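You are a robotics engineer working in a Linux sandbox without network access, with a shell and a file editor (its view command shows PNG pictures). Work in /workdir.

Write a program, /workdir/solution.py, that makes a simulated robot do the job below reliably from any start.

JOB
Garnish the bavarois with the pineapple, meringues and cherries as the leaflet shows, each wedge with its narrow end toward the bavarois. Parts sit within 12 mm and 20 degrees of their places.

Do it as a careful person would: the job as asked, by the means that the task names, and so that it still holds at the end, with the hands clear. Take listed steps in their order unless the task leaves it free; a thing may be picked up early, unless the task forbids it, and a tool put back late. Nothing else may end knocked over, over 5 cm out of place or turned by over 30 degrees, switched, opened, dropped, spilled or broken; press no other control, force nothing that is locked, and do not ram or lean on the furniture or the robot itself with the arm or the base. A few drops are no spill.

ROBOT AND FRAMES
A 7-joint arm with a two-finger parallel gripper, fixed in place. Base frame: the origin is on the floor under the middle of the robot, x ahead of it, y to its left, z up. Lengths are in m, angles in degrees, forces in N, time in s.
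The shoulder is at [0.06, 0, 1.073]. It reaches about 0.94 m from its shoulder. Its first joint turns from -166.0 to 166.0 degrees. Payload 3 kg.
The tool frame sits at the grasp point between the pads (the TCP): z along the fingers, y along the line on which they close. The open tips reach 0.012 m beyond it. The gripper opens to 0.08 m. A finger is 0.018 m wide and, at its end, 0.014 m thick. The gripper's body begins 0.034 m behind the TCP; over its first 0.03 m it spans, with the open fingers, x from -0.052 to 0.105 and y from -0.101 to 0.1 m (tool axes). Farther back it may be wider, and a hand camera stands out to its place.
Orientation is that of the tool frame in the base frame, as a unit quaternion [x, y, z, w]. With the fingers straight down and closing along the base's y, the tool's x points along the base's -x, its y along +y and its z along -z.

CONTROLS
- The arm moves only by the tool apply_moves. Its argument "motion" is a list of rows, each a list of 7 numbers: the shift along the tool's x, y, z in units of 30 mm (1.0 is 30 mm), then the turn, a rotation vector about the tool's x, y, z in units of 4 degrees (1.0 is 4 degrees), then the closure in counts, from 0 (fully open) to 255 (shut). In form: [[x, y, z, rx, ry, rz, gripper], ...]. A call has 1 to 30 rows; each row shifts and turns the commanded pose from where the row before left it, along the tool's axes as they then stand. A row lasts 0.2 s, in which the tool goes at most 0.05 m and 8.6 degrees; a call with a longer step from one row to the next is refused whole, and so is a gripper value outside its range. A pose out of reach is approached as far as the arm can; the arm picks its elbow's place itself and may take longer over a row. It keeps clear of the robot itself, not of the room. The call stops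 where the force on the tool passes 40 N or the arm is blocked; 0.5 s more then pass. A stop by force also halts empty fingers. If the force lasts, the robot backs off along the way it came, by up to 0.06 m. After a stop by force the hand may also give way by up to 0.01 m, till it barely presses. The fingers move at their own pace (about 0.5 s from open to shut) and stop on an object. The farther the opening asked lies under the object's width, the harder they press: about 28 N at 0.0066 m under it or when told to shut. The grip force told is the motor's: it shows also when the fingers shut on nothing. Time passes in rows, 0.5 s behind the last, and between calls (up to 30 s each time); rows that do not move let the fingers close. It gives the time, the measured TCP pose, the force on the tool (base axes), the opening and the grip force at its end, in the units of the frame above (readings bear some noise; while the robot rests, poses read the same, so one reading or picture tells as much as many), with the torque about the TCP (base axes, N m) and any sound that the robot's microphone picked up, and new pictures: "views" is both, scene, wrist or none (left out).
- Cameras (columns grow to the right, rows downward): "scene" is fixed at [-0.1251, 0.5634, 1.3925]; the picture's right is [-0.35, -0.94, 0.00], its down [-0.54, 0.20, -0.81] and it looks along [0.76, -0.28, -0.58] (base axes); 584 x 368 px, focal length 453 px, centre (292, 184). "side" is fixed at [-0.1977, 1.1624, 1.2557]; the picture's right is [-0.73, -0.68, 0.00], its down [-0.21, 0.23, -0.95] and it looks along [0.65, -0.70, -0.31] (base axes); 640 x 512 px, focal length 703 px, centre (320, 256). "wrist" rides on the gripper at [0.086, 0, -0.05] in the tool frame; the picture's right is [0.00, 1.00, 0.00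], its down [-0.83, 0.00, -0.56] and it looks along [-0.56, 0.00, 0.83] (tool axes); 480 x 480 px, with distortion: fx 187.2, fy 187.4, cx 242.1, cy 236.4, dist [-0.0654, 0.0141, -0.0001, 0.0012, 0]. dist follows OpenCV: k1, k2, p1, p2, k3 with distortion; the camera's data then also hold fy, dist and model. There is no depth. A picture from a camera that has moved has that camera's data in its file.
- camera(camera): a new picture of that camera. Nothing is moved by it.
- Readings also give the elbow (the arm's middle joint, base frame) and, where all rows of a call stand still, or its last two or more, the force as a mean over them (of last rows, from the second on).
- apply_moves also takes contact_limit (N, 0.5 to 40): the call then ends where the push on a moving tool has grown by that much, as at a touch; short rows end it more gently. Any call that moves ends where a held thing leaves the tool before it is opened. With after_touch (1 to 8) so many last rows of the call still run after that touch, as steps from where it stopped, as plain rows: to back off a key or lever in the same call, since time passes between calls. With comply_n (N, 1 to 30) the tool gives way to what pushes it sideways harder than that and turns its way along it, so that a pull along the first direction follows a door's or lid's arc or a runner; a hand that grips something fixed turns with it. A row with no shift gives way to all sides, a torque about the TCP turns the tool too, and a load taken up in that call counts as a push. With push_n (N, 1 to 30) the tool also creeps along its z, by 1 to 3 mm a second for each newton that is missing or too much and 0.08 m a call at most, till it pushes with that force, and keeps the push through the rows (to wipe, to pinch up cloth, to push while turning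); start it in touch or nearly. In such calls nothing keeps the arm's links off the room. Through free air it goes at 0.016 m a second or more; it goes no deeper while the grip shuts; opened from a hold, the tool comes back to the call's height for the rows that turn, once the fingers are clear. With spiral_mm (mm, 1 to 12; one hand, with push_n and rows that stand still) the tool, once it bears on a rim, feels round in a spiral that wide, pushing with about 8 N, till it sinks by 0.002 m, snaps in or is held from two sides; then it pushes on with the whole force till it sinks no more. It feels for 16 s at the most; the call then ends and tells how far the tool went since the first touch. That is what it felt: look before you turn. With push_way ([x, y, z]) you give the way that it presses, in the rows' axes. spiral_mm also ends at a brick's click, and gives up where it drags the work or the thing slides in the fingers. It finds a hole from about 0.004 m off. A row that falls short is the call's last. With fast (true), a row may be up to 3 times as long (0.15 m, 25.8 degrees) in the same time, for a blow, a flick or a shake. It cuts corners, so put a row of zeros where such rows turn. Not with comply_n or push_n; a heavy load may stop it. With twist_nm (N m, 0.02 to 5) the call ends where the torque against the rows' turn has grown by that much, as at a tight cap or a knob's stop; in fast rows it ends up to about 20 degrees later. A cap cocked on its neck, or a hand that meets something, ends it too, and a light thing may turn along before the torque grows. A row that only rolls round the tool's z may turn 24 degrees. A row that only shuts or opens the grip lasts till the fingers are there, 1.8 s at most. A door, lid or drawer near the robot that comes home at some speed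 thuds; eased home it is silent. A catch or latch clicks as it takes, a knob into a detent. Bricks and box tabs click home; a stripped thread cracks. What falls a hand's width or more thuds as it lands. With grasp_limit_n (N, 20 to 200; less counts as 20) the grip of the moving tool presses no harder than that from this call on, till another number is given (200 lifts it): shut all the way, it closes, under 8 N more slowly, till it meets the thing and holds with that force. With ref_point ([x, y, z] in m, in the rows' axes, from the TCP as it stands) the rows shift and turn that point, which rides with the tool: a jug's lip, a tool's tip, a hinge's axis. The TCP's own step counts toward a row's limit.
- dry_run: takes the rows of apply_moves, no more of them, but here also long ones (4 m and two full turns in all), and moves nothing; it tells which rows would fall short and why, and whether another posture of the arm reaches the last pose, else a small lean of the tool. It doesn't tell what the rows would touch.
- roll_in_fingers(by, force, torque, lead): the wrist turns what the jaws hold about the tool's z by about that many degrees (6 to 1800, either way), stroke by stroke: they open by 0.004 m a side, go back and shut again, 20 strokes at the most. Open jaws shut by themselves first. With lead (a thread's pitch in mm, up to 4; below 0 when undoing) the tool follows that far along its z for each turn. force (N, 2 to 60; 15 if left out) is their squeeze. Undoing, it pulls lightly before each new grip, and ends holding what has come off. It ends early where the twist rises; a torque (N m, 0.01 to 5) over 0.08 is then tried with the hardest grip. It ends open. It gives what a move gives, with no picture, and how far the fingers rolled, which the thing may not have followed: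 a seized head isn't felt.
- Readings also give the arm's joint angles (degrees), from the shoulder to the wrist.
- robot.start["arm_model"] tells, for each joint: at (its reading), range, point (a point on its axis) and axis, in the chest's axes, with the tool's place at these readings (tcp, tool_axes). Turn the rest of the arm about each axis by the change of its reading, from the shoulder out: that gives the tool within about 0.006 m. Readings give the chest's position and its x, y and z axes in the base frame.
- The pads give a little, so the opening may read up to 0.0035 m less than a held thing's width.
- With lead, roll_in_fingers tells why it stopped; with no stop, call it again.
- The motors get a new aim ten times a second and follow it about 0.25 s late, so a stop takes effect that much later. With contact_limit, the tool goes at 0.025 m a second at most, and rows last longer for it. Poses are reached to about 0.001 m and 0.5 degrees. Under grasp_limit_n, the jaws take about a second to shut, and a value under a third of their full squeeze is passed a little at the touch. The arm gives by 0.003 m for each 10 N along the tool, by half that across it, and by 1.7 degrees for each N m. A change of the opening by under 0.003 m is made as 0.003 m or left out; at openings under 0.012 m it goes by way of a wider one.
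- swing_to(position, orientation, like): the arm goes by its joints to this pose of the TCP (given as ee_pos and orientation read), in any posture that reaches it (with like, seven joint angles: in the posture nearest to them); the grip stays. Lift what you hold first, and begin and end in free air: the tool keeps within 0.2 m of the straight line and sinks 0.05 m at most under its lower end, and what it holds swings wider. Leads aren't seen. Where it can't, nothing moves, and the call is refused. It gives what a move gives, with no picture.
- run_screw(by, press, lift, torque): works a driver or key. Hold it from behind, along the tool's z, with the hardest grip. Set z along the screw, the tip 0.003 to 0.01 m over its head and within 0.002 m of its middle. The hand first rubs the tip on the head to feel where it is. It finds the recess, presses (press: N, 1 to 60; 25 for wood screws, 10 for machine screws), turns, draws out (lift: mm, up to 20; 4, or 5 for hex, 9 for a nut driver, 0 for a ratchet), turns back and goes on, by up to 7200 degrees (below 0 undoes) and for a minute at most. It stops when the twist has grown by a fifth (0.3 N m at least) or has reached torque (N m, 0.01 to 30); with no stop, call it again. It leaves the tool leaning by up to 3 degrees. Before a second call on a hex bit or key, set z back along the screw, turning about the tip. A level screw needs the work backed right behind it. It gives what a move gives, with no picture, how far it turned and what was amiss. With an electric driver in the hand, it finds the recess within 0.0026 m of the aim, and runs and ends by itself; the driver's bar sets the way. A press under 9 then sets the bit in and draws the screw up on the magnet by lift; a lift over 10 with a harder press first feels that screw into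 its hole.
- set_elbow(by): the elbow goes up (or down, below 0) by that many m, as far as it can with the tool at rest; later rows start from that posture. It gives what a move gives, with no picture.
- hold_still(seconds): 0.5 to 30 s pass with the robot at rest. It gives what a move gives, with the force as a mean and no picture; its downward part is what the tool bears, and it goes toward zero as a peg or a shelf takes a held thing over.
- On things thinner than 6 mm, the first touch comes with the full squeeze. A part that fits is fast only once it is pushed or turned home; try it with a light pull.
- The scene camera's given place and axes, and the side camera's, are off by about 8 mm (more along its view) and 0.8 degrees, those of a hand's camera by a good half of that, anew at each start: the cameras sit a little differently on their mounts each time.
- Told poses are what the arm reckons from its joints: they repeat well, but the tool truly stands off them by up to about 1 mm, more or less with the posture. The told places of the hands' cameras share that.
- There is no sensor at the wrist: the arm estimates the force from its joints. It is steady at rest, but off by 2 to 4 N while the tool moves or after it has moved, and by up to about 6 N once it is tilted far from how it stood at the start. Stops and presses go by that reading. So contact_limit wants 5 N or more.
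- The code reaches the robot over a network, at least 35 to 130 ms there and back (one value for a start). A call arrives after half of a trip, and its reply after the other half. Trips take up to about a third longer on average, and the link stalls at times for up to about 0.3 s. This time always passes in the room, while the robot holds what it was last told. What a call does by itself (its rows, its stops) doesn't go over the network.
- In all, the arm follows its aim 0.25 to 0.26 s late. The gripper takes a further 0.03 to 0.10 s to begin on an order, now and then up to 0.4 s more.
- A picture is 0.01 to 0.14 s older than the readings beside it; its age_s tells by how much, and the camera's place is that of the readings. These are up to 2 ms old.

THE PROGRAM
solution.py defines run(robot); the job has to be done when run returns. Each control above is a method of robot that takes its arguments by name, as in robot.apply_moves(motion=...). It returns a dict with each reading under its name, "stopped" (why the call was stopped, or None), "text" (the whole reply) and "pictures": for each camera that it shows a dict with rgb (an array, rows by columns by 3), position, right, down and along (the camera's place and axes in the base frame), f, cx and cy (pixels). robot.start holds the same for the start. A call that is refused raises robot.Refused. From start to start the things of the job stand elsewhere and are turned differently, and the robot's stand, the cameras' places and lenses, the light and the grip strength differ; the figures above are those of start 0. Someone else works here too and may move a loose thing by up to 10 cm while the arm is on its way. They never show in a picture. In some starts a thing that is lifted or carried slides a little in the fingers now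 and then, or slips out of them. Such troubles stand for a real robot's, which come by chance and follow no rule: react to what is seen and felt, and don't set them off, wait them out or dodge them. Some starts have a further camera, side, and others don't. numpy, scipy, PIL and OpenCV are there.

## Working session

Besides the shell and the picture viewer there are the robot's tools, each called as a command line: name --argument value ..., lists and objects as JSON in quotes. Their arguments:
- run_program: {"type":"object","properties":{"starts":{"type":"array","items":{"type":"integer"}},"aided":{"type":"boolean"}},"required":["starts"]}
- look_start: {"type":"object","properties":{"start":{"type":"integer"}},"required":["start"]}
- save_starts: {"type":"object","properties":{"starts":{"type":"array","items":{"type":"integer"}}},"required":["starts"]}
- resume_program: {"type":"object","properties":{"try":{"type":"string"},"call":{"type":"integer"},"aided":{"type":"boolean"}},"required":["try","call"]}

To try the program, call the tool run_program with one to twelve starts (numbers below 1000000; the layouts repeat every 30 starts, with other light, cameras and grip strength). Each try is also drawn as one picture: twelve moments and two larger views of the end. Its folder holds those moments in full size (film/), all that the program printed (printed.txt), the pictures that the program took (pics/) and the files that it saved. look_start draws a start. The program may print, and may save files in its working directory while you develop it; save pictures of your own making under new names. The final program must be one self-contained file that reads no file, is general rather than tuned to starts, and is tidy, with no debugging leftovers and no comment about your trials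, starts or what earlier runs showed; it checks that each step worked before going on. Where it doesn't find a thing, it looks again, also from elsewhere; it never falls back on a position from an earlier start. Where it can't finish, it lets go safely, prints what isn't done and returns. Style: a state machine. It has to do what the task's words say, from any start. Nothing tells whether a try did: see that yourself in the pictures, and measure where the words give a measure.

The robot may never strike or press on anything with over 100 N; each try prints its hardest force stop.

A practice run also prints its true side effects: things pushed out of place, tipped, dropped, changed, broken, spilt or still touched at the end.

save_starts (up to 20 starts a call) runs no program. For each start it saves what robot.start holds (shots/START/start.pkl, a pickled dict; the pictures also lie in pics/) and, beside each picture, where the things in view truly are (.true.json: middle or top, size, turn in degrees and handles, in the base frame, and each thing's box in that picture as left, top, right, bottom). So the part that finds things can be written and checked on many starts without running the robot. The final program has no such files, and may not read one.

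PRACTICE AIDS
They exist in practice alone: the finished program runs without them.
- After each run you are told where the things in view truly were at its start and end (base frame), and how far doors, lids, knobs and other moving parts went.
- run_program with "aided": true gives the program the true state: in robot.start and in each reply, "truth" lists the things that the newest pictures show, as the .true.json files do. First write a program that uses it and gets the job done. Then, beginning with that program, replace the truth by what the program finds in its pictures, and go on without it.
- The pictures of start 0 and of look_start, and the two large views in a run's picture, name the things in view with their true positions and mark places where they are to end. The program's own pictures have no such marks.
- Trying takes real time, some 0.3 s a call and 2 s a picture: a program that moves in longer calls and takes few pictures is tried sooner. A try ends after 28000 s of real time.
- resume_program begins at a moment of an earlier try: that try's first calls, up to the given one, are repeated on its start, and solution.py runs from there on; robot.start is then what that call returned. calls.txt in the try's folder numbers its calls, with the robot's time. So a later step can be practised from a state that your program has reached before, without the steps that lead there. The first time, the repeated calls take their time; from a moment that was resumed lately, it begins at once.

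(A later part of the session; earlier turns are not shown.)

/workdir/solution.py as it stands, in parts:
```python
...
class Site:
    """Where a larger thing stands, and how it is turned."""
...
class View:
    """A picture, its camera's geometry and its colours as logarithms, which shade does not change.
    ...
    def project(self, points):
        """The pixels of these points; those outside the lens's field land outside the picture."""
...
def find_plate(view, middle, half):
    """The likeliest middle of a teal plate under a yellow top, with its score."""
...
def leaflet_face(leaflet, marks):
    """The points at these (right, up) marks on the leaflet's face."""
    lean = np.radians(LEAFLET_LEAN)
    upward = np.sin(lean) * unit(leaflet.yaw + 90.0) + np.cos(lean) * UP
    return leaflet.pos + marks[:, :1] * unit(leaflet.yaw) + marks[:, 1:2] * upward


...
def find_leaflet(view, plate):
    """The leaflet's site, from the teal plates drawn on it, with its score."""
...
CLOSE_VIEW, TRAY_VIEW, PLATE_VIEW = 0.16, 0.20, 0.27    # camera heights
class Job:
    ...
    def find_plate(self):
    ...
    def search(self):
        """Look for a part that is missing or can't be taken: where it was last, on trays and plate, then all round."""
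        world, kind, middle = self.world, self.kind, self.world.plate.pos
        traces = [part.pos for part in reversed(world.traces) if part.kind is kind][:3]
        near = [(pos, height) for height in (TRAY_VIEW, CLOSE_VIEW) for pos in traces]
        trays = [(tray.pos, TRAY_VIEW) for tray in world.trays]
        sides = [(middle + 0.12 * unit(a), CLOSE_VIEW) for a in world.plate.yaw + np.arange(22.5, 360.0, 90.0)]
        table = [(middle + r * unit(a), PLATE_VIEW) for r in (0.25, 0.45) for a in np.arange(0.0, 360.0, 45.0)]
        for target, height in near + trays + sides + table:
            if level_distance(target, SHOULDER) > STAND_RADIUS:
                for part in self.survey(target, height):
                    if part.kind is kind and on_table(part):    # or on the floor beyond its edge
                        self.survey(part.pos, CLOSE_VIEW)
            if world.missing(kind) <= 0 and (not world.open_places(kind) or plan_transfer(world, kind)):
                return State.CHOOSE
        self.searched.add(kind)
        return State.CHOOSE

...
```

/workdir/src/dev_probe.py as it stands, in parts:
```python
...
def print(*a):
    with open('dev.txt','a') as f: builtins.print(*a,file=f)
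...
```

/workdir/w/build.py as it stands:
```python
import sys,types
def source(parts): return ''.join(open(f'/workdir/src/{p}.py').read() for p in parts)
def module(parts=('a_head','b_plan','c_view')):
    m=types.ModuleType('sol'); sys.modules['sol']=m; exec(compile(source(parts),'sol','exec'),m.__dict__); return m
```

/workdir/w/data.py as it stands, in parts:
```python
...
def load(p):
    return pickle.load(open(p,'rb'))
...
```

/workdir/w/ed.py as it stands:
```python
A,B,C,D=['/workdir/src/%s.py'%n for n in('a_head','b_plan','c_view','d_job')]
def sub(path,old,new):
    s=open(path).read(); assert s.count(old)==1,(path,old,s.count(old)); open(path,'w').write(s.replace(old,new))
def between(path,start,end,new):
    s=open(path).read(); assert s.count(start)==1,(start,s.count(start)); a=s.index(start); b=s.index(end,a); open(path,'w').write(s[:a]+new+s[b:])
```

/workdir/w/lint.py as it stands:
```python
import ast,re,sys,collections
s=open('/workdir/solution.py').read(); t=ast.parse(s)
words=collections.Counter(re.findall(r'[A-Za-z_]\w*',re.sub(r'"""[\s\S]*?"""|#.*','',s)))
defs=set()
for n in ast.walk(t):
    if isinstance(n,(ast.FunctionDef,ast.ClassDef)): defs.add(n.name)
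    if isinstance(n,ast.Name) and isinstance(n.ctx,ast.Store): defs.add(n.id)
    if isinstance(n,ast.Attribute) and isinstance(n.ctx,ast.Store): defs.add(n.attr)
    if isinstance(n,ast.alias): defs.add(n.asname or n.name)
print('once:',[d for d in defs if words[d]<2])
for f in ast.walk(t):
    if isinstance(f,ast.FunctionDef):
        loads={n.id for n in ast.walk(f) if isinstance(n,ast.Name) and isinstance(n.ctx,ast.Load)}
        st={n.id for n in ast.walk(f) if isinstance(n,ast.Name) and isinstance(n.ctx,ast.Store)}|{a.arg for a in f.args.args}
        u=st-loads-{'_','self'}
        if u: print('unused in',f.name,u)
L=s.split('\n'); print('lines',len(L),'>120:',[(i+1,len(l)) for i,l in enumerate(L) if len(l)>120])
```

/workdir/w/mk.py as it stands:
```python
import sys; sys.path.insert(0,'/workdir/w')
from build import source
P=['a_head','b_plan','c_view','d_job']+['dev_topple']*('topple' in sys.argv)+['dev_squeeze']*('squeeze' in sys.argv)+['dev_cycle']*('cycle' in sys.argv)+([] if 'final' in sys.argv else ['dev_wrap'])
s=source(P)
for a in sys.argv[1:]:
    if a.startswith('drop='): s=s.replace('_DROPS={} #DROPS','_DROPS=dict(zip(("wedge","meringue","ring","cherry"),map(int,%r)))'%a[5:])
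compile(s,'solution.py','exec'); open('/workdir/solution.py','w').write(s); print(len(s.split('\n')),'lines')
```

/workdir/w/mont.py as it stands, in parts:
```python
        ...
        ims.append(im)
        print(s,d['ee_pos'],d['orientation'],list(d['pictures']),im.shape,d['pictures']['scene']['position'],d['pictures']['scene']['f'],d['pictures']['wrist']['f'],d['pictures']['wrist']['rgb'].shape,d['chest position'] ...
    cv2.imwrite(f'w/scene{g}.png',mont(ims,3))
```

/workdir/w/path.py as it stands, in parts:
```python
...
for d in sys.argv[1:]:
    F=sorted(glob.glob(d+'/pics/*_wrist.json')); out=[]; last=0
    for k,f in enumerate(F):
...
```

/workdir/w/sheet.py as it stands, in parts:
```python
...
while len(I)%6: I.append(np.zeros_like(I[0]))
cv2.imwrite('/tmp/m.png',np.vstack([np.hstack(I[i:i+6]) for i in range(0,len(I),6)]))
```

View /tmp/m1.png

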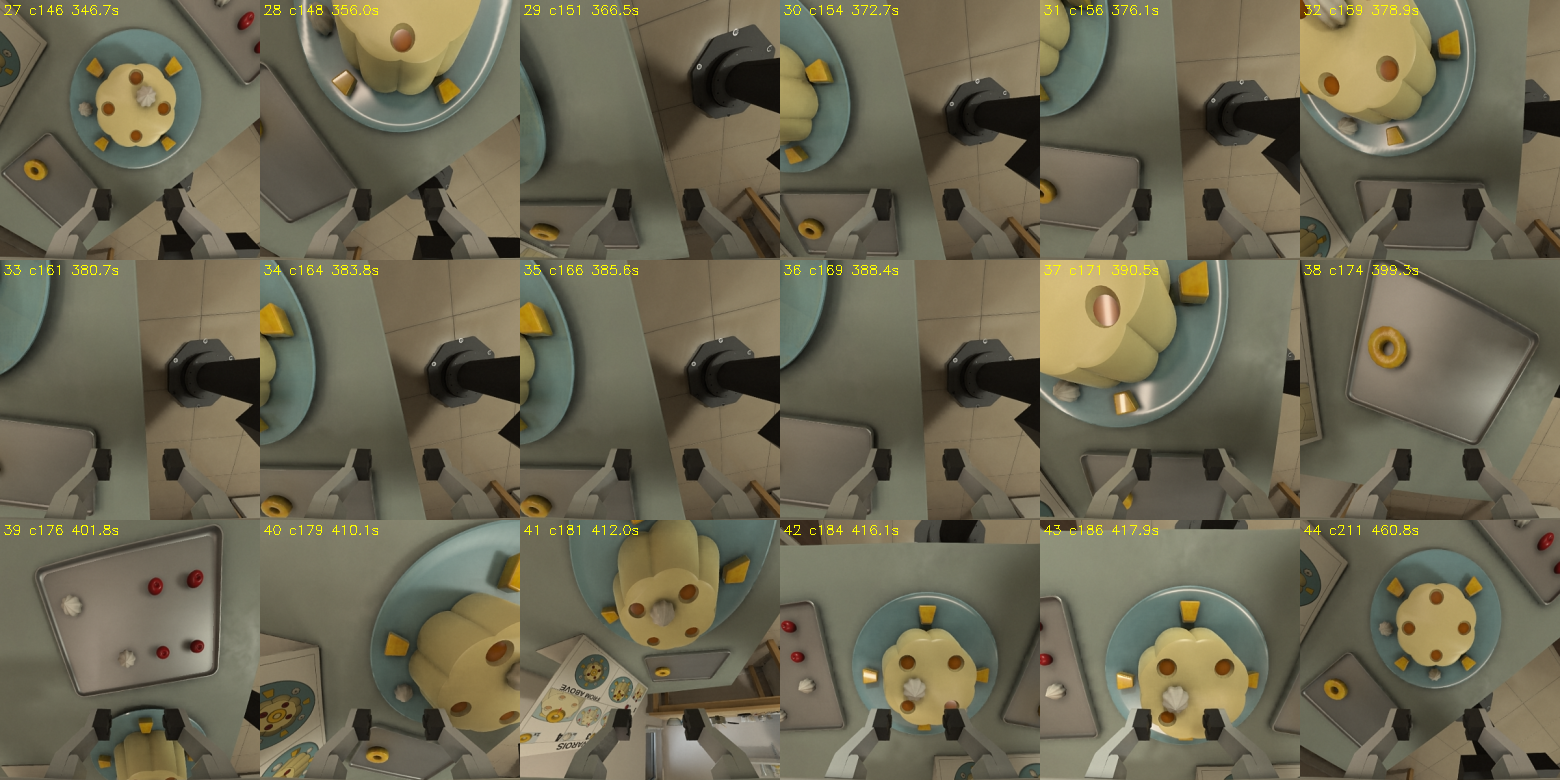

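View /tmp/m2.png

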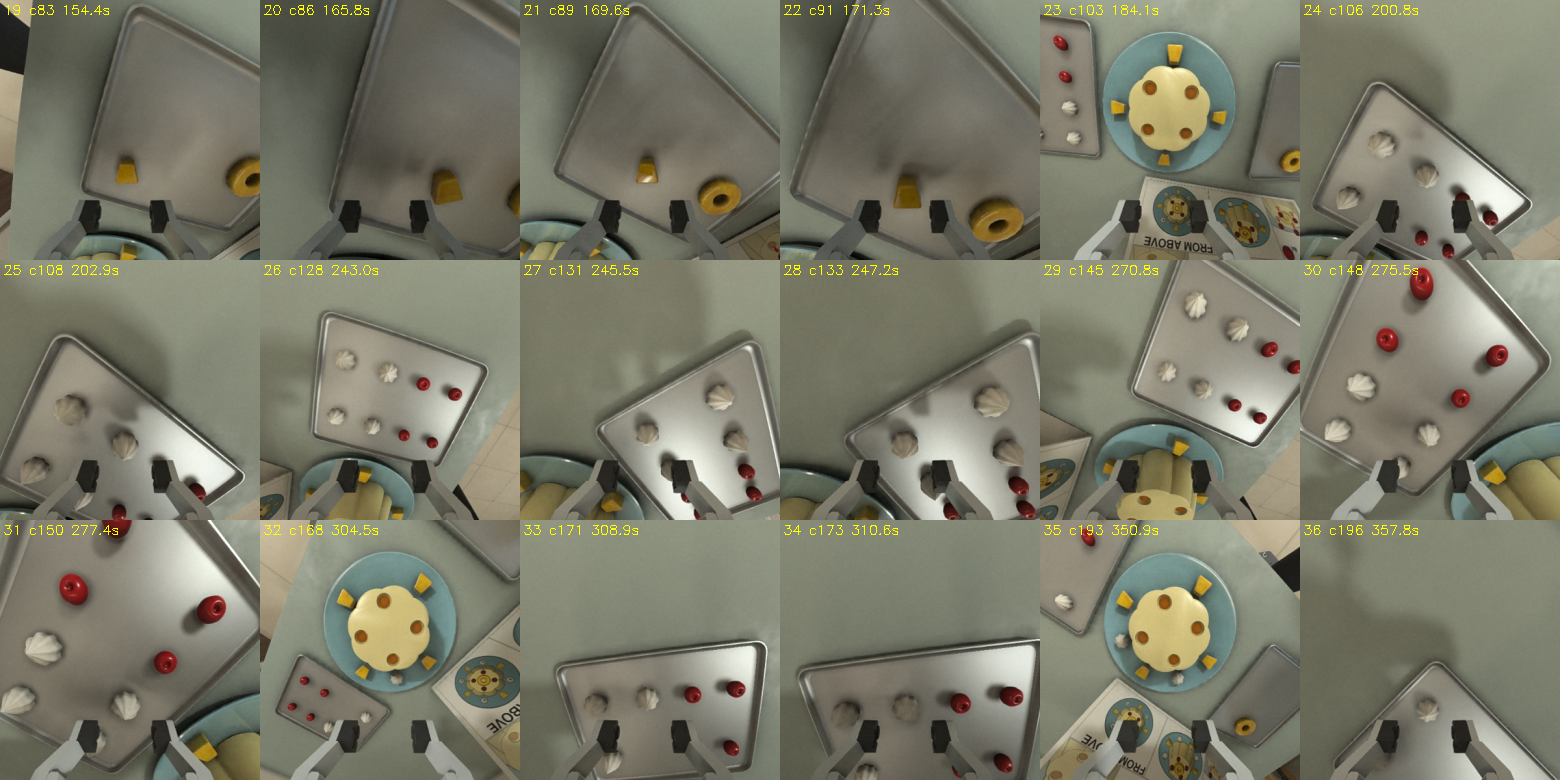

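View /tmp/m3.png

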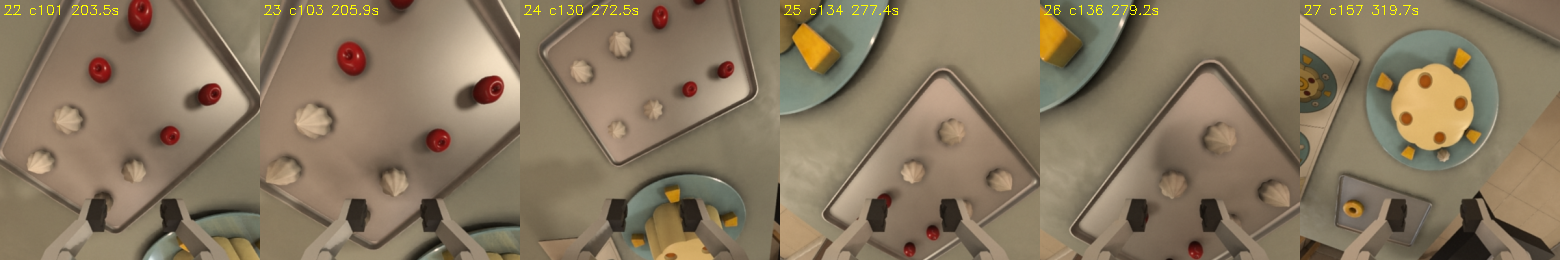

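```bash
cd /workdir; python3 - <<'E'
import sys
sys.path.insert(0,'/workdir/w')
from ed import *
sub(D,"for target, height in near + trays + sides + table:","for target, height in near + [(middle, PLATE_VIEW)] + trays + sides + table:")
sub(D,"where it was last, on trays and plate, then all round.","where it was last, on plate and trays, then all round.")
E
python3 w/mk.py final; python3 w/lint.py | tail -1
python3 - <<'E'
import glob,pickle,json,numpy as np,cv2,sys
sys.path.insert(0,'/workdir')
import solution as S
print({tuple(np.round(pickle.load(open(f,'rb'))['chest position'],2)+0) for f in glob.glob('/workdir/shots/*/start.pkl')},len(glob.glob('/workdir/shots/*/start.pkl')))
I=[]
for d in sorted(glob.glob('/workdir/runs/04[34]_*')):
    best=None
    F=sorted(glob.glob(d+'/pics/*_wrist.json'))
    def V(f): return S.View({**json.load(open(f)),'rgb':cv2.imread(f[:-4]+'png')[...,::-1]})
    v=V(F[1]); sc,m=S.find_plate(v,S.SHOULDER,0.95); sc,site=S.find_leaflet(v,S.Site(m))
    u,w=np.meshgrid(np.linspace(-.21,.21,300),np.linspace(.297,0,212)); P=S.leaflet_face(site,np.c_[u.ravel(),w.ravel()]).reshape(212,300,3)
    for f in glob.glob(d+'/pics/000_s*.json')+F[1:2]:
        v=V(f); px=v.project(P); h,wd=v.light.shape
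        ins=((px[...,0]>0)&(px[...,0]<wd)&(px[...,1]>0)&(px[...,1]<h)).mean()
        area=cv2.contourArea(np.float32([px[0,0],px[0,-1],px[-1,-1],px[-1,0]]))*ins**6
        if best is None or area>best[0]: best=(area,cv2.remap(cv2.imread(f[:-4]+'png'),px.astype(np.float32),None,cv2.INTER_CUBIC))
    im=best[1]; cv2.putText(im,d[-4:],(250,208),0,0.5,(0,0,255),1); I.append(im)
while len(I)%5: I.append(0*I[0])
cv2.imwrite('/tmp/m.png',np.vstack([np.hstack(I[i:i+5]) for i in range(0,len(I),5)]))
E
```

```text
1459 lines
lines 1459 >120: []
{(np.float64(0.0), np.float64(0.0), np.float64(1.07))} 30
```

View /tmp/m.png

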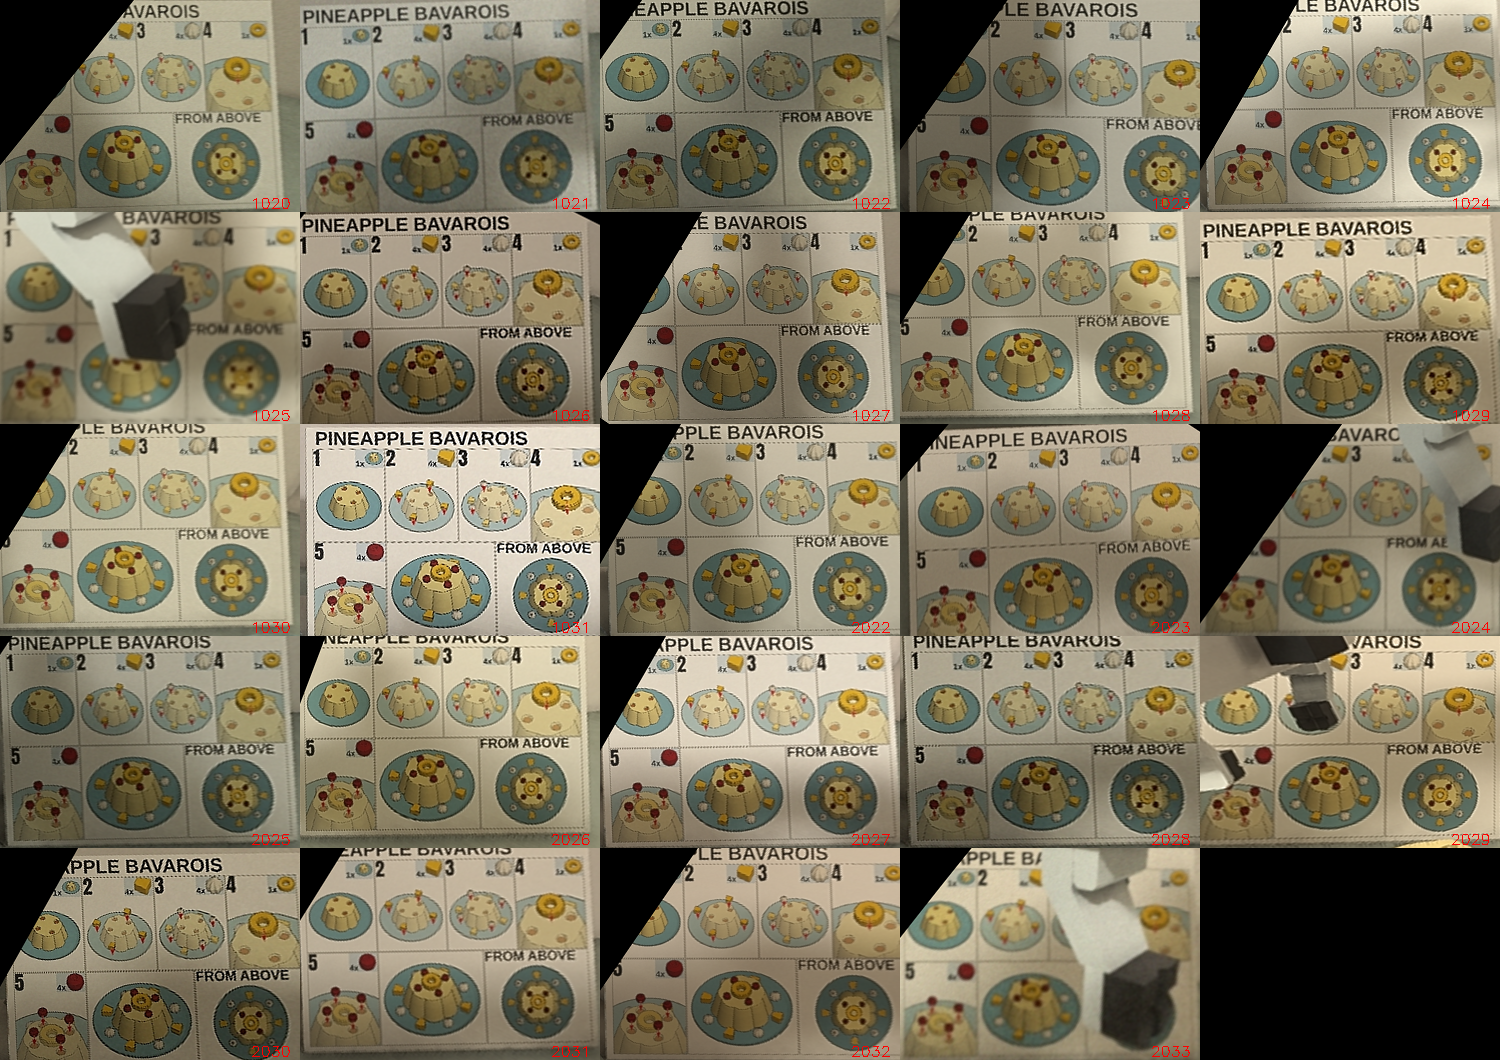

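run_program --starts '[3024,3025,3026,3027,3028,3029,40515,51605,62722,73829,84900,95413]'

```text
start 3024: the program ran to its end; ended at 425 s after 250 calls; force stops 0; side effects: none; picture: runs/045_start3024/film.png
truly, at the start (base frame, m): pineapple ring middle [0.427, 0.495, 0.751], turned -36.0 degrees; pineapple wedge middle [0.375, 0.347, 0.752], turned -16.0 degrees; meringue middle [0.885, 0.059, 0.757], turned -36.0 degrees; cocktail cherry middle [0.815, -0.037, 0.753], turned -36.0 degrees; pineapple wedge middle [0.302, 0.401, 0.752], turned 64.0 degrees; meringue middle [0.813, 0.112, 0.757], turned -36.0 degrees; cocktail cherry middle [0.742, 0.016, 0.753], turned -36.0 degrees; pineapple wedge middle [0.417, 0.405, 0.752], turned 169.0 degrees; meringue middle [0.848, 0.009, 0.757], turned -36.0 degrees; cocktail cherry middle [0.783, -0.08, 0.753], turned -36.0 degrees; pineapple wedge middle [0.345, 0.459, 0.752], turned -96.0 degrees; meringue middle [0.776, 0.062, 0.757], turned -36.0 degrees; cocktail cherry middle [0.711, -0.026, 0.753], turned -36.0 degrees; bavarois middle [0.589, 0.214, 0.779], turned -45.0 degrees
truly, at the end (base frame, m): pineapple ring middle [0.589, 0.214, 0.825], turned -62.0 degrees; pineapple wedge middle [0.658, 0.283, 0.756], turned 43.0 degrees; meringue middle [0.587, 0.117, 0.761], turned 22.0 degrees; cocktail cherry middle [0.589, 0.256, 0.822], turned 38.0 degrees; pineapple wedge middle [0.656, 0.145, 0.756], turned -44.0 degrees; meringue middle [0.491, 0.214, 0.761], turned 61.0 degrees; cocktail cherry middle [0.589, 0.172, 0.822], turned 30.0 degrees; pineapple wedge middle [0.521, 0.283, 0.756], turned 137.0 degrees; meringue middle [0.685, 0.213, 0.761], turned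 144.0 degrees; cocktail cherry middle [0.631, 0.213, 0.822], turned -74.0 degrees; pineapple wedge middle [0.52, 0.145, 0.756], turned -137.0 degrees; meringue middle [0.589, 0.313, 0.761], turned -37.0 degrees; cocktail cherry middle [0.548, 0.213, 0.822], turned -74.0 degrees; bavarois middle [0.589, 0.214, 0.779], turned -45.0 degrees; baking tray middle [0.799, 0.017, 0.746], turned -36.0 degrees; baking tray middle [0.383, 0.434, 0.746], turned -36.0 degrees
The bavarois is garnished.

start 3025: the program ran to its end; ended at 440 s after 244 calls; force stops 0; side effects: none; picture: runs/045_start3025/film.png
truly, at the start (base frame, m): pineapple ring middle [0.531, 0.026, 0.751], turned -78.0 degrees; pineapple wedge middle [0.395, -0.05, 0.752], turned -58.0 degrees; meringue middle [0.554, -0.589, 0.757], turned -88.0 degrees; cocktail cherry middle [0.435, -0.592, 0.753], turned -88.0 degrees; pineapple wedge middle [0.375, 0.038, 0.752], turned 22.0 degrees; meringue middle [0.552, -0.499, 0.757], turned -88.0 degrees; cocktail cherry middle [0.433, -0.502, 0.753], turned -88.0 degrees; pineapple wedge middle [0.465, -0.035, 0.752], turned 127.0 degrees; meringue middle [0.492, -0.591, 0.757], turned -88.0 degrees; cocktail cherry middle [0.382, -0.594, 0.753], turned -88.0 degrees; pineapple wedge middle [0.446, 0.053, 0.752], turned -138.0 degrees; meringue middle [0.49, -0.501, 0.757], turned -88.0 degrees; cocktail cherry middle [0.38, -0.504, 0.753], turned -88.0 degrees; baking tray middle [0.458, 0.01, 0.746], turned -78.0 degrees; leaflet middle [0.758, -0.155, 0.873], turned -100.0 degrees; bavarois middle [0.468, -0.265, 0.779], turned -90.0 degrees
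truly, at the end (base frame, m): pineapple ring middle [0.468, -0.264, 0.825], turned -115.0 degrees; pineapple wedge middle [0.469, -0.168, 0.756], turned 90.0 degrees; meringue middle [0.401, -0.196, 0.761], turned 16.0 degrees; cocktail cherry middle [0.498, -0.235, 0.822], turned -6.0 degrees; pineapple wedge middle [0.467, -0.361, 0.756], turned -90.0 degrees; meringue middle [0.536, -0.334, 0.761], turned 16.0 degrees; cocktail cherry middle [0.498, -0.294, 0.822], turned -103.0 degrees; pineapple wedge middle [0.565, -0.265, 0.756], turned 0.0 degrees; meringue middle [0.399, -0.333, 0.761], turned 90.0 degrees; cocktail cherry middle [0.439, -0.235, 0.822], turned -120.0 degrees; pineapple wedge middle [0.37, -0.263, 0.756], turned 179.0 degrees; meringue middle [0.538, -0.196, 0.761], turned -6.0 degrees; cocktail cherry middle [0.438, -0.294, 0.822], turned -29.0 degrees; bavarois middle [0.468, -0.265, 0.779], turned -90.0 degrees; leaflet middle [0.758, -0.155, 0.873], turned -100.0 degrees; baking tray middle [0.458, 0.01, 0.746], turned -78.0 degrees
The bavarois is garnished.

start 3026: the program ran to its end; ended at 486 s after 285 calls; force stops 0; side effects: garnish meringue3 broken; picture: runs/045_start3026/film.png
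truly, at the start (base frame, m): pineapple ring middle [0.002, 0.584, 0.751], turned -17.0 degrees; pineapple wedge middle [0.002, 0.428, 0.752], turned 3.0 degrees; meringue middle [0.654, 0.603, 0.757], turned 10.0 degrees; cocktail cherry middle [0.674, 0.486, 0.753], turned 10.0 degrees; pineapple wedge middle [-0.085, 0.454, 0.752], turned 83.0 degrees; meringue middle [0.565, 0.588, 0.757], turned 10.0 degrees; cocktail cherry middle [0.585, 0.471, 0.753], turned 10.0 degrees; pineapple wedge middle [0.023, 0.497, 0.752], turned -172.0 degrees; meringue middle [0.664, 0.542, 0.757], turned 10.0 degrees; cocktail cherry middle [0.683, 0.434, 0.753], turned 10.0 degrees; pineapple wedge middle [-0.064, 0.523, 0.752], turned -77.0 degrees; meringue middle [0.576, 0.527, 0.757], turned 10.0 degrees; cocktail cherry middle [0.594, 0.419, 0.753], turned 10.0 degrees
truly, at the end (base frame, m): pineapple ring middle [0.315, 0.519, 0.825], turned -31.0 degrees; pineapple wedge middle [0.219, 0.519, 0.756], turned -180.0 degrees; meringue middle [0.384, 0.449, 0.761], turned 68.0 degrees; cocktail cherry middle [0.286, 0.547, 0.822], turned 85.0 degrees; pineapple wedge middle [0.413, 0.519, 0.756], turned 0.0 degrees; meringue middle [0.385, 0.586, 0.761], turned 107.0 degrees; cocktail cherry middle [0.286, 0.488, 0.822], turned -5.0 degrees; pineapple wedge middle [0.316, 0.616, 0.756], turned 89.0 degrees; meringue middle [0.247, 0.589, 0.761], turned -81.0 degrees; cocktail cherry middle [0.345, 0.548, 0.822], turned -28.0 degrees; pineapple wedge middle [0.314, 0.421, 0.756], turned -90.0 degrees; meringue middle [0.245, 0.45, 0.761], turned 99.0 degrees; cocktail cherry middle [0.345, 0.489, 0.822], turned 55.0 degrees; bavarois middle [0.315, 0.518, 0.779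], turned 0.0 degrees; baking tray middle [-0.02, 0.513, 0.746], turned -17.0 degrees; leaflet middle [0.019, 0.849, 0.873], turned -2.0 degrees
The bavarois is garnished.

start 3027: the program ran to its end; ended at 440 s after 245 calls; force stops 0; side effects: none; picture: runs/045_start3027/film.png
truly, at the start (base frame, m): pineapple ring middle [0.005, 0.638, 0.751], turned 15.0 degrees; pineapple wedge middle [0.088, 0.505, 0.752], turned 35.0 degrees; meringue middle [0.621, 0.642, 0.757], turned 1.0 degrees; cocktail cherry middle [0.622, 0.523, 0.753], turned 1.0 degrees; pineapple wedge middle [0.001, 0.482, 0.752], turned 115.0 degrees; meringue middle [0.531, 0.641, 0.757], turned 1.0 degrees; cocktail cherry middle [0.532, 0.522, 0.753], turned 1.0 degrees; pineapple wedge middle [0.069, 0.574, 0.752], turned -140.0 degrees; meringue middle [0.622, 0.58, 0.757], turned 1.0 degrees; cocktail cherry middle [0.623, 0.47, 0.753], turned 1.0 degrees; pineapple wedge middle [-0.018, 0.551, 0.752], turned -45.0 degrees; meringue middle [0.532, 0.579, 0.757], turned 1.0 degrees; cocktail cherry middle [0.533, 0.469, 0.753], turned 1.0 degrees; bavarois middle [0.315, 0.568, 0.779], turned 0.0 degrees; baking tray middle [0.577, 0.556, 0.746], turned 1.0 degrees
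truly, at the end (base frame, m): pineapple ring middle [0.314, 0.568, 0.825], turned -15.0 degrees; pineapple wedge middle [0.413, 0.568, 0.756], turned -1.0 degrees; meringue middle [0.384, 0.498, 0.761], turned 91.0 degrees; cocktail cherry middle [0.286, 0.598, 0.822], turned 75.0 degrees; pineapple wedge middle [0.218, 0.57, 0.756], turned 180.0 degrees; meringue middle [0.245, 0.5, 0.761], turned -15.0 degrees; cocktail cherry middle [0.344, 0.598, 0.822], turned -23.0 degrees; pineapple wedge middle [0.315, 0.667, 0.756], turned 88.0 degrees; meringue middle [0.246, 0.637, 0.761], turned -78.0 degrees; cocktail cherry middle [0.285, 0.539, 0.822], turned -30.0 degrees; pineapple wedge middle [0.312, 0.47, 0.756], turned -91.0 degrees; meringue middle [0.383, 0.636, 0.761], turned -90.0 degrees; cocktail cherry middle [0.345, 0.538, 0.822], turned 60.0 degrees; bavarois middle [0.315, 0.568, 0.779], turned 0.0 degrees; leaflet middle [0.209, 0.837, 0.873], turned 2.0 degrees; baking tray middle [0.025, 0.566, 0.746], turned 15.0 degrees
The bavarois is garnished.

start 3028: the program ran to its end; ended at 451 s after 254 calls; force stops 0; side effects: none; picture: runs/045_start3028/film.png
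truly, at the start (base frame, m): pineapple ring middle [0.549, 0.051, 0.751], turned -85.0 degrees; pineapple wedge middle [0.403, -0.007, 0.752], turned -65.0 degrees; meringue middle [0.557, -0.598, 0.757], turned -77.0 degrees; cocktail cherry middle [0.441, -0.625, 0.753], turned -77.0 degrees; pineapple wedge middle [0.395, 0.083, 0.752], turned 15.0 degrees; meringue middle [0.536, -0.51, 0.757], turned -77.0 degrees; cocktail cherry middle [0.42, -0.538, 0.753], turned -77.0 degrees; pineapple wedge middle [0.475, 0.0, 0.752], turned 120.0 degrees; meringue middle [0.497, -0.612, 0.757], turned -77.0 degrees; cocktail cherry middle [0.39, -0.638, 0.753], turned -77.0 degrees; pineapple wedge middle [0.467, 0.089, 0.752], turned -145.0 degrees; meringue middle [0.476, -0.525, 0.757], turned -77.0 degrees; cocktail cherry middle [0.369, -0.55, 0.753], turned -77.0 degrees; bavarois middle [0.468, -0.265, 0.779], turned -90.0 degrees; baking tray middle [0.464, -0.574, 0.746], turned -77.0 degrees
truly, at the end (base frame, m): pineapple ring middle [0.468, -0.265, 0.825], turned -123.0 degrees; pineapple wedge middle [0.564, -0.266, 0.756], turned -2.0 degrees; meringue middle [0.398, -0.333, 0.761], turned -62.0 degrees; cocktail cherry middle [0.438, -0.294, 0.822], turned -7.0 degrees; pineapple wedge middle [0.467, -0.166, 0.756], turned 89.0 degrees; meringue middle [0.536, -0.335, 0.761], turned -137.0 degrees; cocktail cherry middle [0.497, -0.295, 0.822], turned -85.0 degrees; pineapple wedge middle [0.466, -0.362, 0.756], turned -89.0 degrees; meringue middle [0.398, -0.194, 0.761], turned 5.0 degrees; cocktail cherry middle [0.498, -0.235, 0.823], turned -25.0 degrees; pineapple wedge middle [0.373, -0.265, 0.756], turned 180.0 degrees; meringue middle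 [0.537, -0.196, 0.761], turned -2.0 degrees; cocktail cherry middle [0.438, -0.236, 0.822], turned -121.0 degrees; bavarois middle [0.468, -0.265, 0.779], turned -90.0 degrees; baking tray middle [0.474, 0.045, 0.746], turned -85.0 degrees; leaflet middle [0.765, -0.041, 0.873], turned -88.0 degrees
The bavarois is garnished.

start 3029: the program ran to its end; ended at 430 s after 245 calls; force stops 0; side effects: none; picture: runs/045_start3029/film.png
truly, at the start (base frame, m): pineapple ring middle [0.417, 0.478, 0.751], turned -35.0 degrees; pineapple wedge middle [0.366, 0.329, 0.752], turned -15.0 degrees; meringue middle [0.887, 0.057, 0.757], turned -40.0 degrees; cocktail cherry middle [0.811, -0.034, 0.753], turned -40.0 degrees; pineapple wedge middle [0.293, 0.382, 0.752], turned 65.0 degrees; meringue middle [0.818, 0.115, 0.757], turned -40.0 degrees; cocktail cherry middle [0.742, 0.024, 0.753], turned -40.0 degrees; pineapple wedge middle [0.408, 0.388, 0.752], turned 170.0 degrees; meringue middle [0.848, 0.01, 0.757], turned -40.0 degrees; cocktail cherry middle [0.777, -0.075, 0.753], turned -40.0 degrees; pineapple wedge middle [0.335, 0.44, 0.752], turned -95.0 degrees; meringue middle [0.778, 0.067, 0.757], turned -40.0 degrees; cocktail cherry middle [0.708, -0.017, 0.753], turned -40.0 degrees; bavarois middle [0.589, 0.214, 0.779], turned -45.0 degrees; baking tray middle [0.798, 0.021, 0.746], turned -40.0 degrees
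truly, at the end (base frame, m): pineapple ring middle [0.588, 0.213, 0.825], turned -59.0 degrees; pineapple wedge middle [0.522, 0.283, 0.756], turned 134.0 degrees; meringue middle [0.588, 0.115, 0.761], turned 19.0 degrees; cocktail cherry middle [0.589, 0.171, 0.823], turned 35.0 degrees; pineapple wedge middle [0.659, 0.283, 0.756], turned 45.0 degrees; meringue middle [0.492, 0.215, 0.761], turned 50.0 degrees; cocktail cherry middle [0.631, 0.215, 0.822], turned -63.0 degrees; pineapple wedge middle [0.658, 0.144, 0.756], turned -45.0 degrees; meringue middle [0.688, 0.214, 0.761], turned 140.0 degrees; cocktail cherry middle [0.547, 0.214, 0.822], turned -77.0 degrees; pineapple wedge middle [0.522, 0.145, 0.756], turned -134.0 degrees; meringue middle [0.59, 0.311, 0.761], turned -40.0 degrees; cocktail cherry middle [0.59, 0.256, 0.822], turned 14.0 degrees; bavarois middle [0.589, 0.214, 0.779], turned -45.0 degrees; baking tray middle [0.373, 0.417, 0.746], turned -35.0 degrees; leaflet middle [0.592, 0.607, 0.873], turned -42.0 degrees
The bavarois is garnished.

start 40515: the program ran to its end; ended at 417 s after 244 calls; force stops 0; side effects: none; picture: runs/045_start40515/film.png
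truly, at the start (base frame, m): pineapple ring middle [0.488, 0.567, 0.751], turned -57.0 degrees; pineapple wedge middle [0.387, 0.448, 0.752], turned -37.0 degrees; meringue middle [0.913, 0.166, 0.757], turned -40.0 degrees; cocktail cherry middle [0.836, 0.075, 0.753], turned -40.0 degrees; pineapple wedge middle [0.338, 0.523, 0.752], turned 43.0 degrees; meringue middle [0.844, 0.224, 0.757], turned -40.0 degrees; cocktail cherry middle [0.767, 0.133, 0.753], turned -40.0 degrees; pineapple wedge middle [0.447, 0.487, 0.752], turned 148.0 degrees; meringue middle [0.873, 0.119, 0.757], turned -40.0 degrees; cocktail cherry middle [0.802, 0.034, 0.753], turned -40.0 degrees; pineapple wedge middle [0.398, 0.562, 0.752], turned -117.0 degrees; meringue middle [0.804, 0.176, 0.757], turned -40.0 degrees; cocktail cherry middle [0.733, 0.092, 0.753], turned -40.0 degrees
truly, at the end (base frame, m): pineapple ring middle [0.624, 0.32, 0.825], turned -56.0 degrees; pineapple wedge middle [0.555, 0.391, 0.756], turned 135.0 degrees; meringue middle [0.625, 0.223, 0.761], turned 43.0 degrees; cocktail cherry middle [0.666, 0.321, 0.823], turned -63.0 degrees; pineapple wedge middle [0.694, 0.389, 0.756], turned 47.0 degrees; meringue middle [0.626, 0.419, 0.761], turned -153.0 degrees; cocktail cherry middle [0.582, 0.321, 0.822], turned -70.0 degrees; pineapple wedge middle [0.692, 0.252, 0.756], turned -46.0 degrees; meringue middle [0.527, 0.322, 0.761], turned -40.0 degrees; cocktail cherry middle [0.625, 0.363, 0.822], turned 13.0 degrees; pineapple wedge middle [0.555, 0.252, 0.756], turned -135.0 degrees; meringue middle [0.722, 0.321, 0.761], turned -144.0 degrees; cocktail cherry middle [0.624, 0.278, 0.822], turned 12.0 degrees; bavarois middle [0.624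, 0.32, 0.779], turned -45.0 degrees; baking tray middle [0.824, 0.13, 0.746], turned -40.0 degrees; baking tray middle [0.425, 0.526, 0.746], turned -57.0 degrees
The bavarois is garnished.

start 51605: the program ran to its end; ended at 973 s after 367 calls; force stops 0; side effects: garnish meringue3 broken; picture: runs/045_start51605/film.png
truly, at the start (base frame, m): pineapple ring middle [0.034, 0.576, 0.751], turned 6.0 degrees; pineapple wedge middle [0.096, 0.432, 0.752], turned 26.0 degrees; meringue middle [0.611, 0.621, 0.757], turned 2.0 degrees; cocktail cherry middle [0.615, 0.502, 0.753], turned 2.0 degrees; pineapple wedge middle [0.006, 0.422, 0.752], turned 106.0 degrees; meringue middle [0.521, 0.617, 0.757], turned 2.0 degrees; cocktail cherry middle [0.525, 0.499, 0.753], turned 2.0 degrees; pineapple wedge middle [0.088, 0.503, 0.752], turned -149.0 degrees; meringue middle [0.613, 0.559, 0.757], turned 2.0 degrees; cocktail cherry middle [0.617, 0.449, 0.753], turned 2.0 degrees; pineapple wedge middle [-0.002, 0.493, 0.752], turned -54.0 degrees; meringue middle [0.523, 0.555, 0.757], turned 2.0 degrees; cocktail cherry middle [0.527, 0.446, 0.753], turned 2.0 degrees; bavarois middle [0.315, 0.518, 0.779], turned 0.0 degrees
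truly, at the end (base frame, m): pineapple ring middle [0.314, 0.517, 0.825], turned -25.0 degrees; pineapple wedge middle [0.218, 0.518, 0.756], turned 176.0 degrees; meringue middle [0.384, 0.448, 0.761], turned 69.0 degrees; cocktail cherry middle [0.344, 0.488, 0.822], turned 78.0 degrees; pineapple wedge middle [0.412, 0.519, 0.756], turned -2.0 degrees; meringue middle [0.386, 0.589, 0.761], turned 152.0 degrees; cocktail cherry middle [0.284, 0.489, 0.822], turned -21.0 degrees; pineapple wedge middle [0.315, 0.615, 0.756], turned 89.0 degrees; meringue middle [0.273, 0.6, 0.761], turned -72.0 degrees; cocktail cherry middle [0.344, 0.549, 0.822], turned -32.0 degrees; pineapple wedge middle [0.315, 0.421, 0.756], turned -90.0 degrees; meringue middle [0.244, 0.448, 0.761], turned 136.0 degrees; cocktail cherry middle [0.285, 0.547, 0.822], turned 55.0 degrees; bavarois middle [0.315, 0.518, 0.779], turned 0.0 degrees; leaflet middle [0.178, 0.842, 0.873], turned -18.0 degrees; baking tray middle [0.043, 0.501, 0.746], turned 6.0 degrees
Not done; still to be placed: 1 of 4 (meringue).

start 62722: the program ran to its end; ended at 457 s after 270 calls; force stops 0; side effects: garnish meringue1 broken; picture: runs/045_start62722/film.png
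truly, at the start (base frame, m): pineapple ring middle [0.011, 0.645, 0.751], turned 5.0 degrees; pineapple wedge middle [0.069, 0.499, 0.752], turned 25.0 degrees; meringue middle [0.608, 0.64, 0.757], turned 0.0 degrees; cocktail cherry middle [0.608, 0.521, 0.753], turned 0.0 degrees; pineapple wedge middle [-0.02, 0.491, 0.752], turned 105.0 degrees; meringue middle [0.518, 0.641, 0.757], turned 0.0 degrees; cocktail cherry middle [0.518, 0.522, 0.753], turned 0.0 degrees; pineapple wedge middle [0.063, 0.571, 0.752], turned -150.0 degrees; meringue middle [0.608, 0.578, 0.757], turned 0.0 degrees; cocktail cherry middle [0.607, 0.468, 0.753], turned 0.0 degrees; pineapple wedge middle [-0.027, 0.563, 0.752], turned -55.0 degrees; meringue middle [0.518, 0.579, 0.757], turned 0.0 degrees; cocktail cherry middle [0.517, 0.469, 0.753], turned 0.0 degrees; baking tray middle [0.018, 0.57, 0.746], turned 5.0 degrees; bavarois middle [0.315, 0.568, 0.779], turned 0.0 degrees
truly, at the end (base frame, m): pineapple ring middle [0.315, 0.566, 0.825], turned -25.0 degrees; pineapple wedge middle [0.219, 0.569, 0.756], turned 179.0 degrees; meringue middle [0.386, 0.499, 0.761], turned 90.0 degrees; cocktail cherry middle [0.345, 0.538, 0.822], turned 74.0 degrees; pineapple wedge middle [0.411, 0.568, 0.756], turned -1.0 degrees; meringue middle [0.386, 0.64, 0.761], turned 164.0 degrees; cocktail cherry middle [0.345, 0.597, 0.822], turned -24.0 degrees; pineapple wedge middle [0.316, 0.668, 0.756], turned 88.0 degrees; meringue middle [0.246, 0.638, 0.761], turned -82.0 degrees; cocktail cherry middle [0.285, 0.539, 0.822], turned -30.0 degrees; pineapple wedge middle [0.314, 0.471, 0.756], turned -88.0 degrees; meringue middle [0.247, 0.501, 0.761], turned 97.0 degrees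; cocktail cherry middle [0.286, 0.598, 0.822], turned 60.0 degrees; bavarois middle [0.315, 0.568, 0.779], turned 0.0 degrees; leaflet middle [0.159, 0.837, 0.873], turned -5.0 degrees; baking tray middle [0.018, 0.57, 0.746], turned 5.0 degrees
The bavarois is garnished.

start 73829: the program ran to its end; ended at 449 s after 246 calls; force stops 0; side effects: none; picture: runs/045_start73829/film.png
truly, at the start (base frame, m): pineapple ring middle [0.417, 0.478, 0.751], turned -35.0 degrees; pineapple wedge middle [0.366, 0.33, 0.752], turned -15.0 degrees; meringue middle [0.887, 0.058, 0.757], turned -40.0 degrees; cocktail cherry middle [0.811, -0.034, 0.753], turned -40.0 degrees; pineapple wedge middle [0.293, 0.382, 0.752], turned 65.0 degrees; meringue middle [0.818, 0.115, 0.757], turned -40.0 degrees; cocktail cherry middle [0.742, 0.024, 0.753], turned -40.0 degrees; pineapple wedge middle [0.408, 0.388, 0.752], turned 170.0 degrees; meringue middle [0.848, 0.01, 0.757], turned -40.0 degrees; cocktail cherry middle [0.777, -0.075, 0.753], turned -40.0 degrees; pineapple wedge middle [0.335, 0.44, 0.752], turned -95.0 degrees; meringue middle [0.778, 0.068, 0.757], turned -40.0 degrees; cocktail cherry middle [0.708, -0.017, 0.753], turned -40.0 degrees; bavarois middle [0.589, 0.214, 0.779], turned -45.0 degrees; baking tray middle [0.373, 0.417, 0.746], turned -35.0 degrees
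truly, at the end (base frame, m): pineapple ring middle [0.588, 0.215, 0.825], turned -59.0 degrees; pineapple wedge middle [0.521, 0.283, 0.756], turned 135.0 degrees; meringue middle [0.588, 0.116, 0.761], turned 19.0 degrees; cocktail cherry middle [0.547, 0.215, 0.823], turned -55.0 degrees; pineapple wedge middle [0.656, 0.283, 0.756], turned 47.0 degrees; meringue middle [0.492, 0.214, 0.761], turned 59.0 degrees; cocktail cherry middle [0.631, 0.215, 0.822], turned -62.0 degrees; pineapple wedge middle [0.657, 0.147, 0.756], turned -45.0 degrees; meringue middle [0.588, 0.313, 0.761], turned -129.0 degrees; cocktail cherry middle [0.589, 0.171, 0.822], turned 13.0 degrees; pineapple wedge middle [0.522, 0.146, 0.756], turned -132.0 degrees; meringue middle [0.687, 0.215, 0.761], turned -129.0 degrees; cocktail cherry middle [0.588, 0.256, 0.822], turned 14.0 degrees; bavarois middle [0.589, 0.214, 0.779], turned -45.0 degrees; baking tray middle [0.373, 0.417, 0.746], turned -35.0 degrees; leaflet middle [0.592, 0.607, 0.873], turned -42.0 degrees
The bavarois is garnished.

start 84900: the program ran to its end; ended at 800 s after 352 calls; force stops 0; side effects: garnish meringue2 broken; picture: runs/045_start84900/film.png
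truly, at the start (base frame, m): pineapple ring middle [0.448, 0.523, 0.751], turned -28.0 degrees; pineapple wedge middle [0.418, 0.369, 0.752], turned -8.0 degrees; meringue middle [0.921, 0.074, 0.757], turned -35.0 degrees; cocktail cherry middle [0.853, -0.023, 0.753], turned -35.0 degrees; pineapple wedge middle [0.338, 0.411, 0.752], turned 72.0 degrees; meringue middle [0.848, 0.126, 0.757], turned -35.0 degrees; cocktail cherry middle [0.779, 0.028, 0.753], turned -35.0 degrees; pineapple wedge middle [0.451, 0.433, 0.752], turned 177.0 degrees; meringue middle [0.886, 0.023, 0.757], turned -35.0 degrees; cocktail cherry middle [0.823, -0.067, 0.753], turned -35.0 degrees; pineapple wedge middle [0.372, 0.475, 0.752], turned -88.0 degrees; meringue middle [0.812, 0.075, 0.757], turned -35.0 degrees; cocktail cherry middle [0.749, -0.015, 0.753], turned -35.0 degrees
truly, at the end (base frame, m): pineapple ring middle [0.623, 0.25, 0.825], turned -59.0 degrees; pineapple wedge middle [0.692, 0.18, 0.756], turned -48.0 degrees; meringue middle [0.624, 0.346, 0.761], turned -133.0 degrees; cocktail cherry middle [0.624, 0.292, 0.822], turned 32.0 degrees; pineapple wedge middle [0.554, 0.32, 0.756], turned 134.0 degrees; meringue middle [0.622, 0.152, 0.761], turned -1.0 degrees; cocktail cherry middle [0.624, 0.208, 0.822], turned 32.0 degrees; pineapple wedge middle [0.694, 0.317, 0.756], turned 44.0 degrees; meringue middle [0.729, -0.016, 0.753], turned 33.0 degrees; cocktail cherry middle [0.666, 0.249, 0.822], turned -74.0 degrees; pineapple wedge middle [0.554, 0.182, 0.756], turned -134.0 degrees; meringue middle [0.721, 0.248, 0.761], turned -134.0 degrees; cocktail cherry middle [0.582, 0.249, 0.822], turned -19.0 degrees; bavarois middle [0.624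, 0.25, 0.779], turned -45.0 degrees; baking tray middle [0.836, 0.03, 0.746], turned -35.0 degrees; leaflet middle [0.745, 0.59, 0.873], turned -63.0 degrees
Not done; still to be placed: 1 of 4 (meringue).

start 95413: the program ran to its end; ended at 458 s after 267 calls; force stops 0; side effects: none; picture: runs/045_start95413/film.png
truly, at the start (base frame, m): pineapple ring middle [0.063, 0.523, 0.751], turned -7.0 degrees; pineapple wedge middle [0.09, 0.369, 0.752], turned 13.0 degrees; meringue middle [0.63, 0.528, 0.757], turned -6.0 degrees; cocktail cherry middle [0.617, 0.41, 0.753], turned -6.0 degrees; pineapple wedge middle [0.0, 0.379, 0.752], turned 93.0 degrees; meringue middle [0.541, 0.538, 0.757], turned -6.0 degrees; cocktail cherry middle [0.527, 0.42, 0.753], turned -6.0 degrees; pineapple wedge middle [0.098, 0.44, 0.752], turned -162.0 degrees; meringue middle [0.623, 0.466, 0.757], turned -6.0 degrees; cocktail cherry middle [0.611, 0.357, 0.753], turned -6.0 degrees; pineapple wedge middle [0.009, 0.451, 0.752], turned -67.0 degrees; meringue middle [0.534, 0.476, 0.757], turned -6.0 degrees; cocktail cherry middle [0.521, 0.367, 0.753], turned -6.0 degrees
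truly, at the end (base frame, m): pineapple ring middle [0.317, 0.468, 0.825], turned -28.0 degrees; pineapple wedge middle [0.413, 0.467, 0.756], turned -3.0 degrees; meringue middle [0.384, 0.398, 0.761], turned 61.0 degrees; cocktail cherry middle [0.345, 0.497, 0.822], turned -15.0 degrees; pineapple wedge middle [0.316, 0.566, 0.756], turned 88.0 degrees; meringue middle [0.246, 0.538, 0.761], turned 23.0 degrees; cocktail cherry middle [0.345, 0.439, 0.822], turned 66.0 degrees; pineapple wedge middle [0.217, 0.468, 0.756], turned 180.0 degrees; meringue middle [0.245, 0.398, 0.761], turned 94.0 degrees; cocktail cherry middle [0.286, 0.438, 0.822], turned -30.0 degrees; pineapple wedge middle [0.315, 0.371, 0.756], turned -90.0 degrees; meringue middle [0.386, 0.538, 0.761], turned -131.0 degrees; cocktail cherry middle [0.286, 0.498, 0.823], turned 60.0 degrees; bavarois middle [0.315, 0.468, 0.779], turned 0.0 degrees; baking tray middle [0.576, 0.449, 0.746], turned -6.0 degrees; leaflet middle [0.176, 0.791, 0.873], turned 4.0 degrees
The bavarois is garnished.
```

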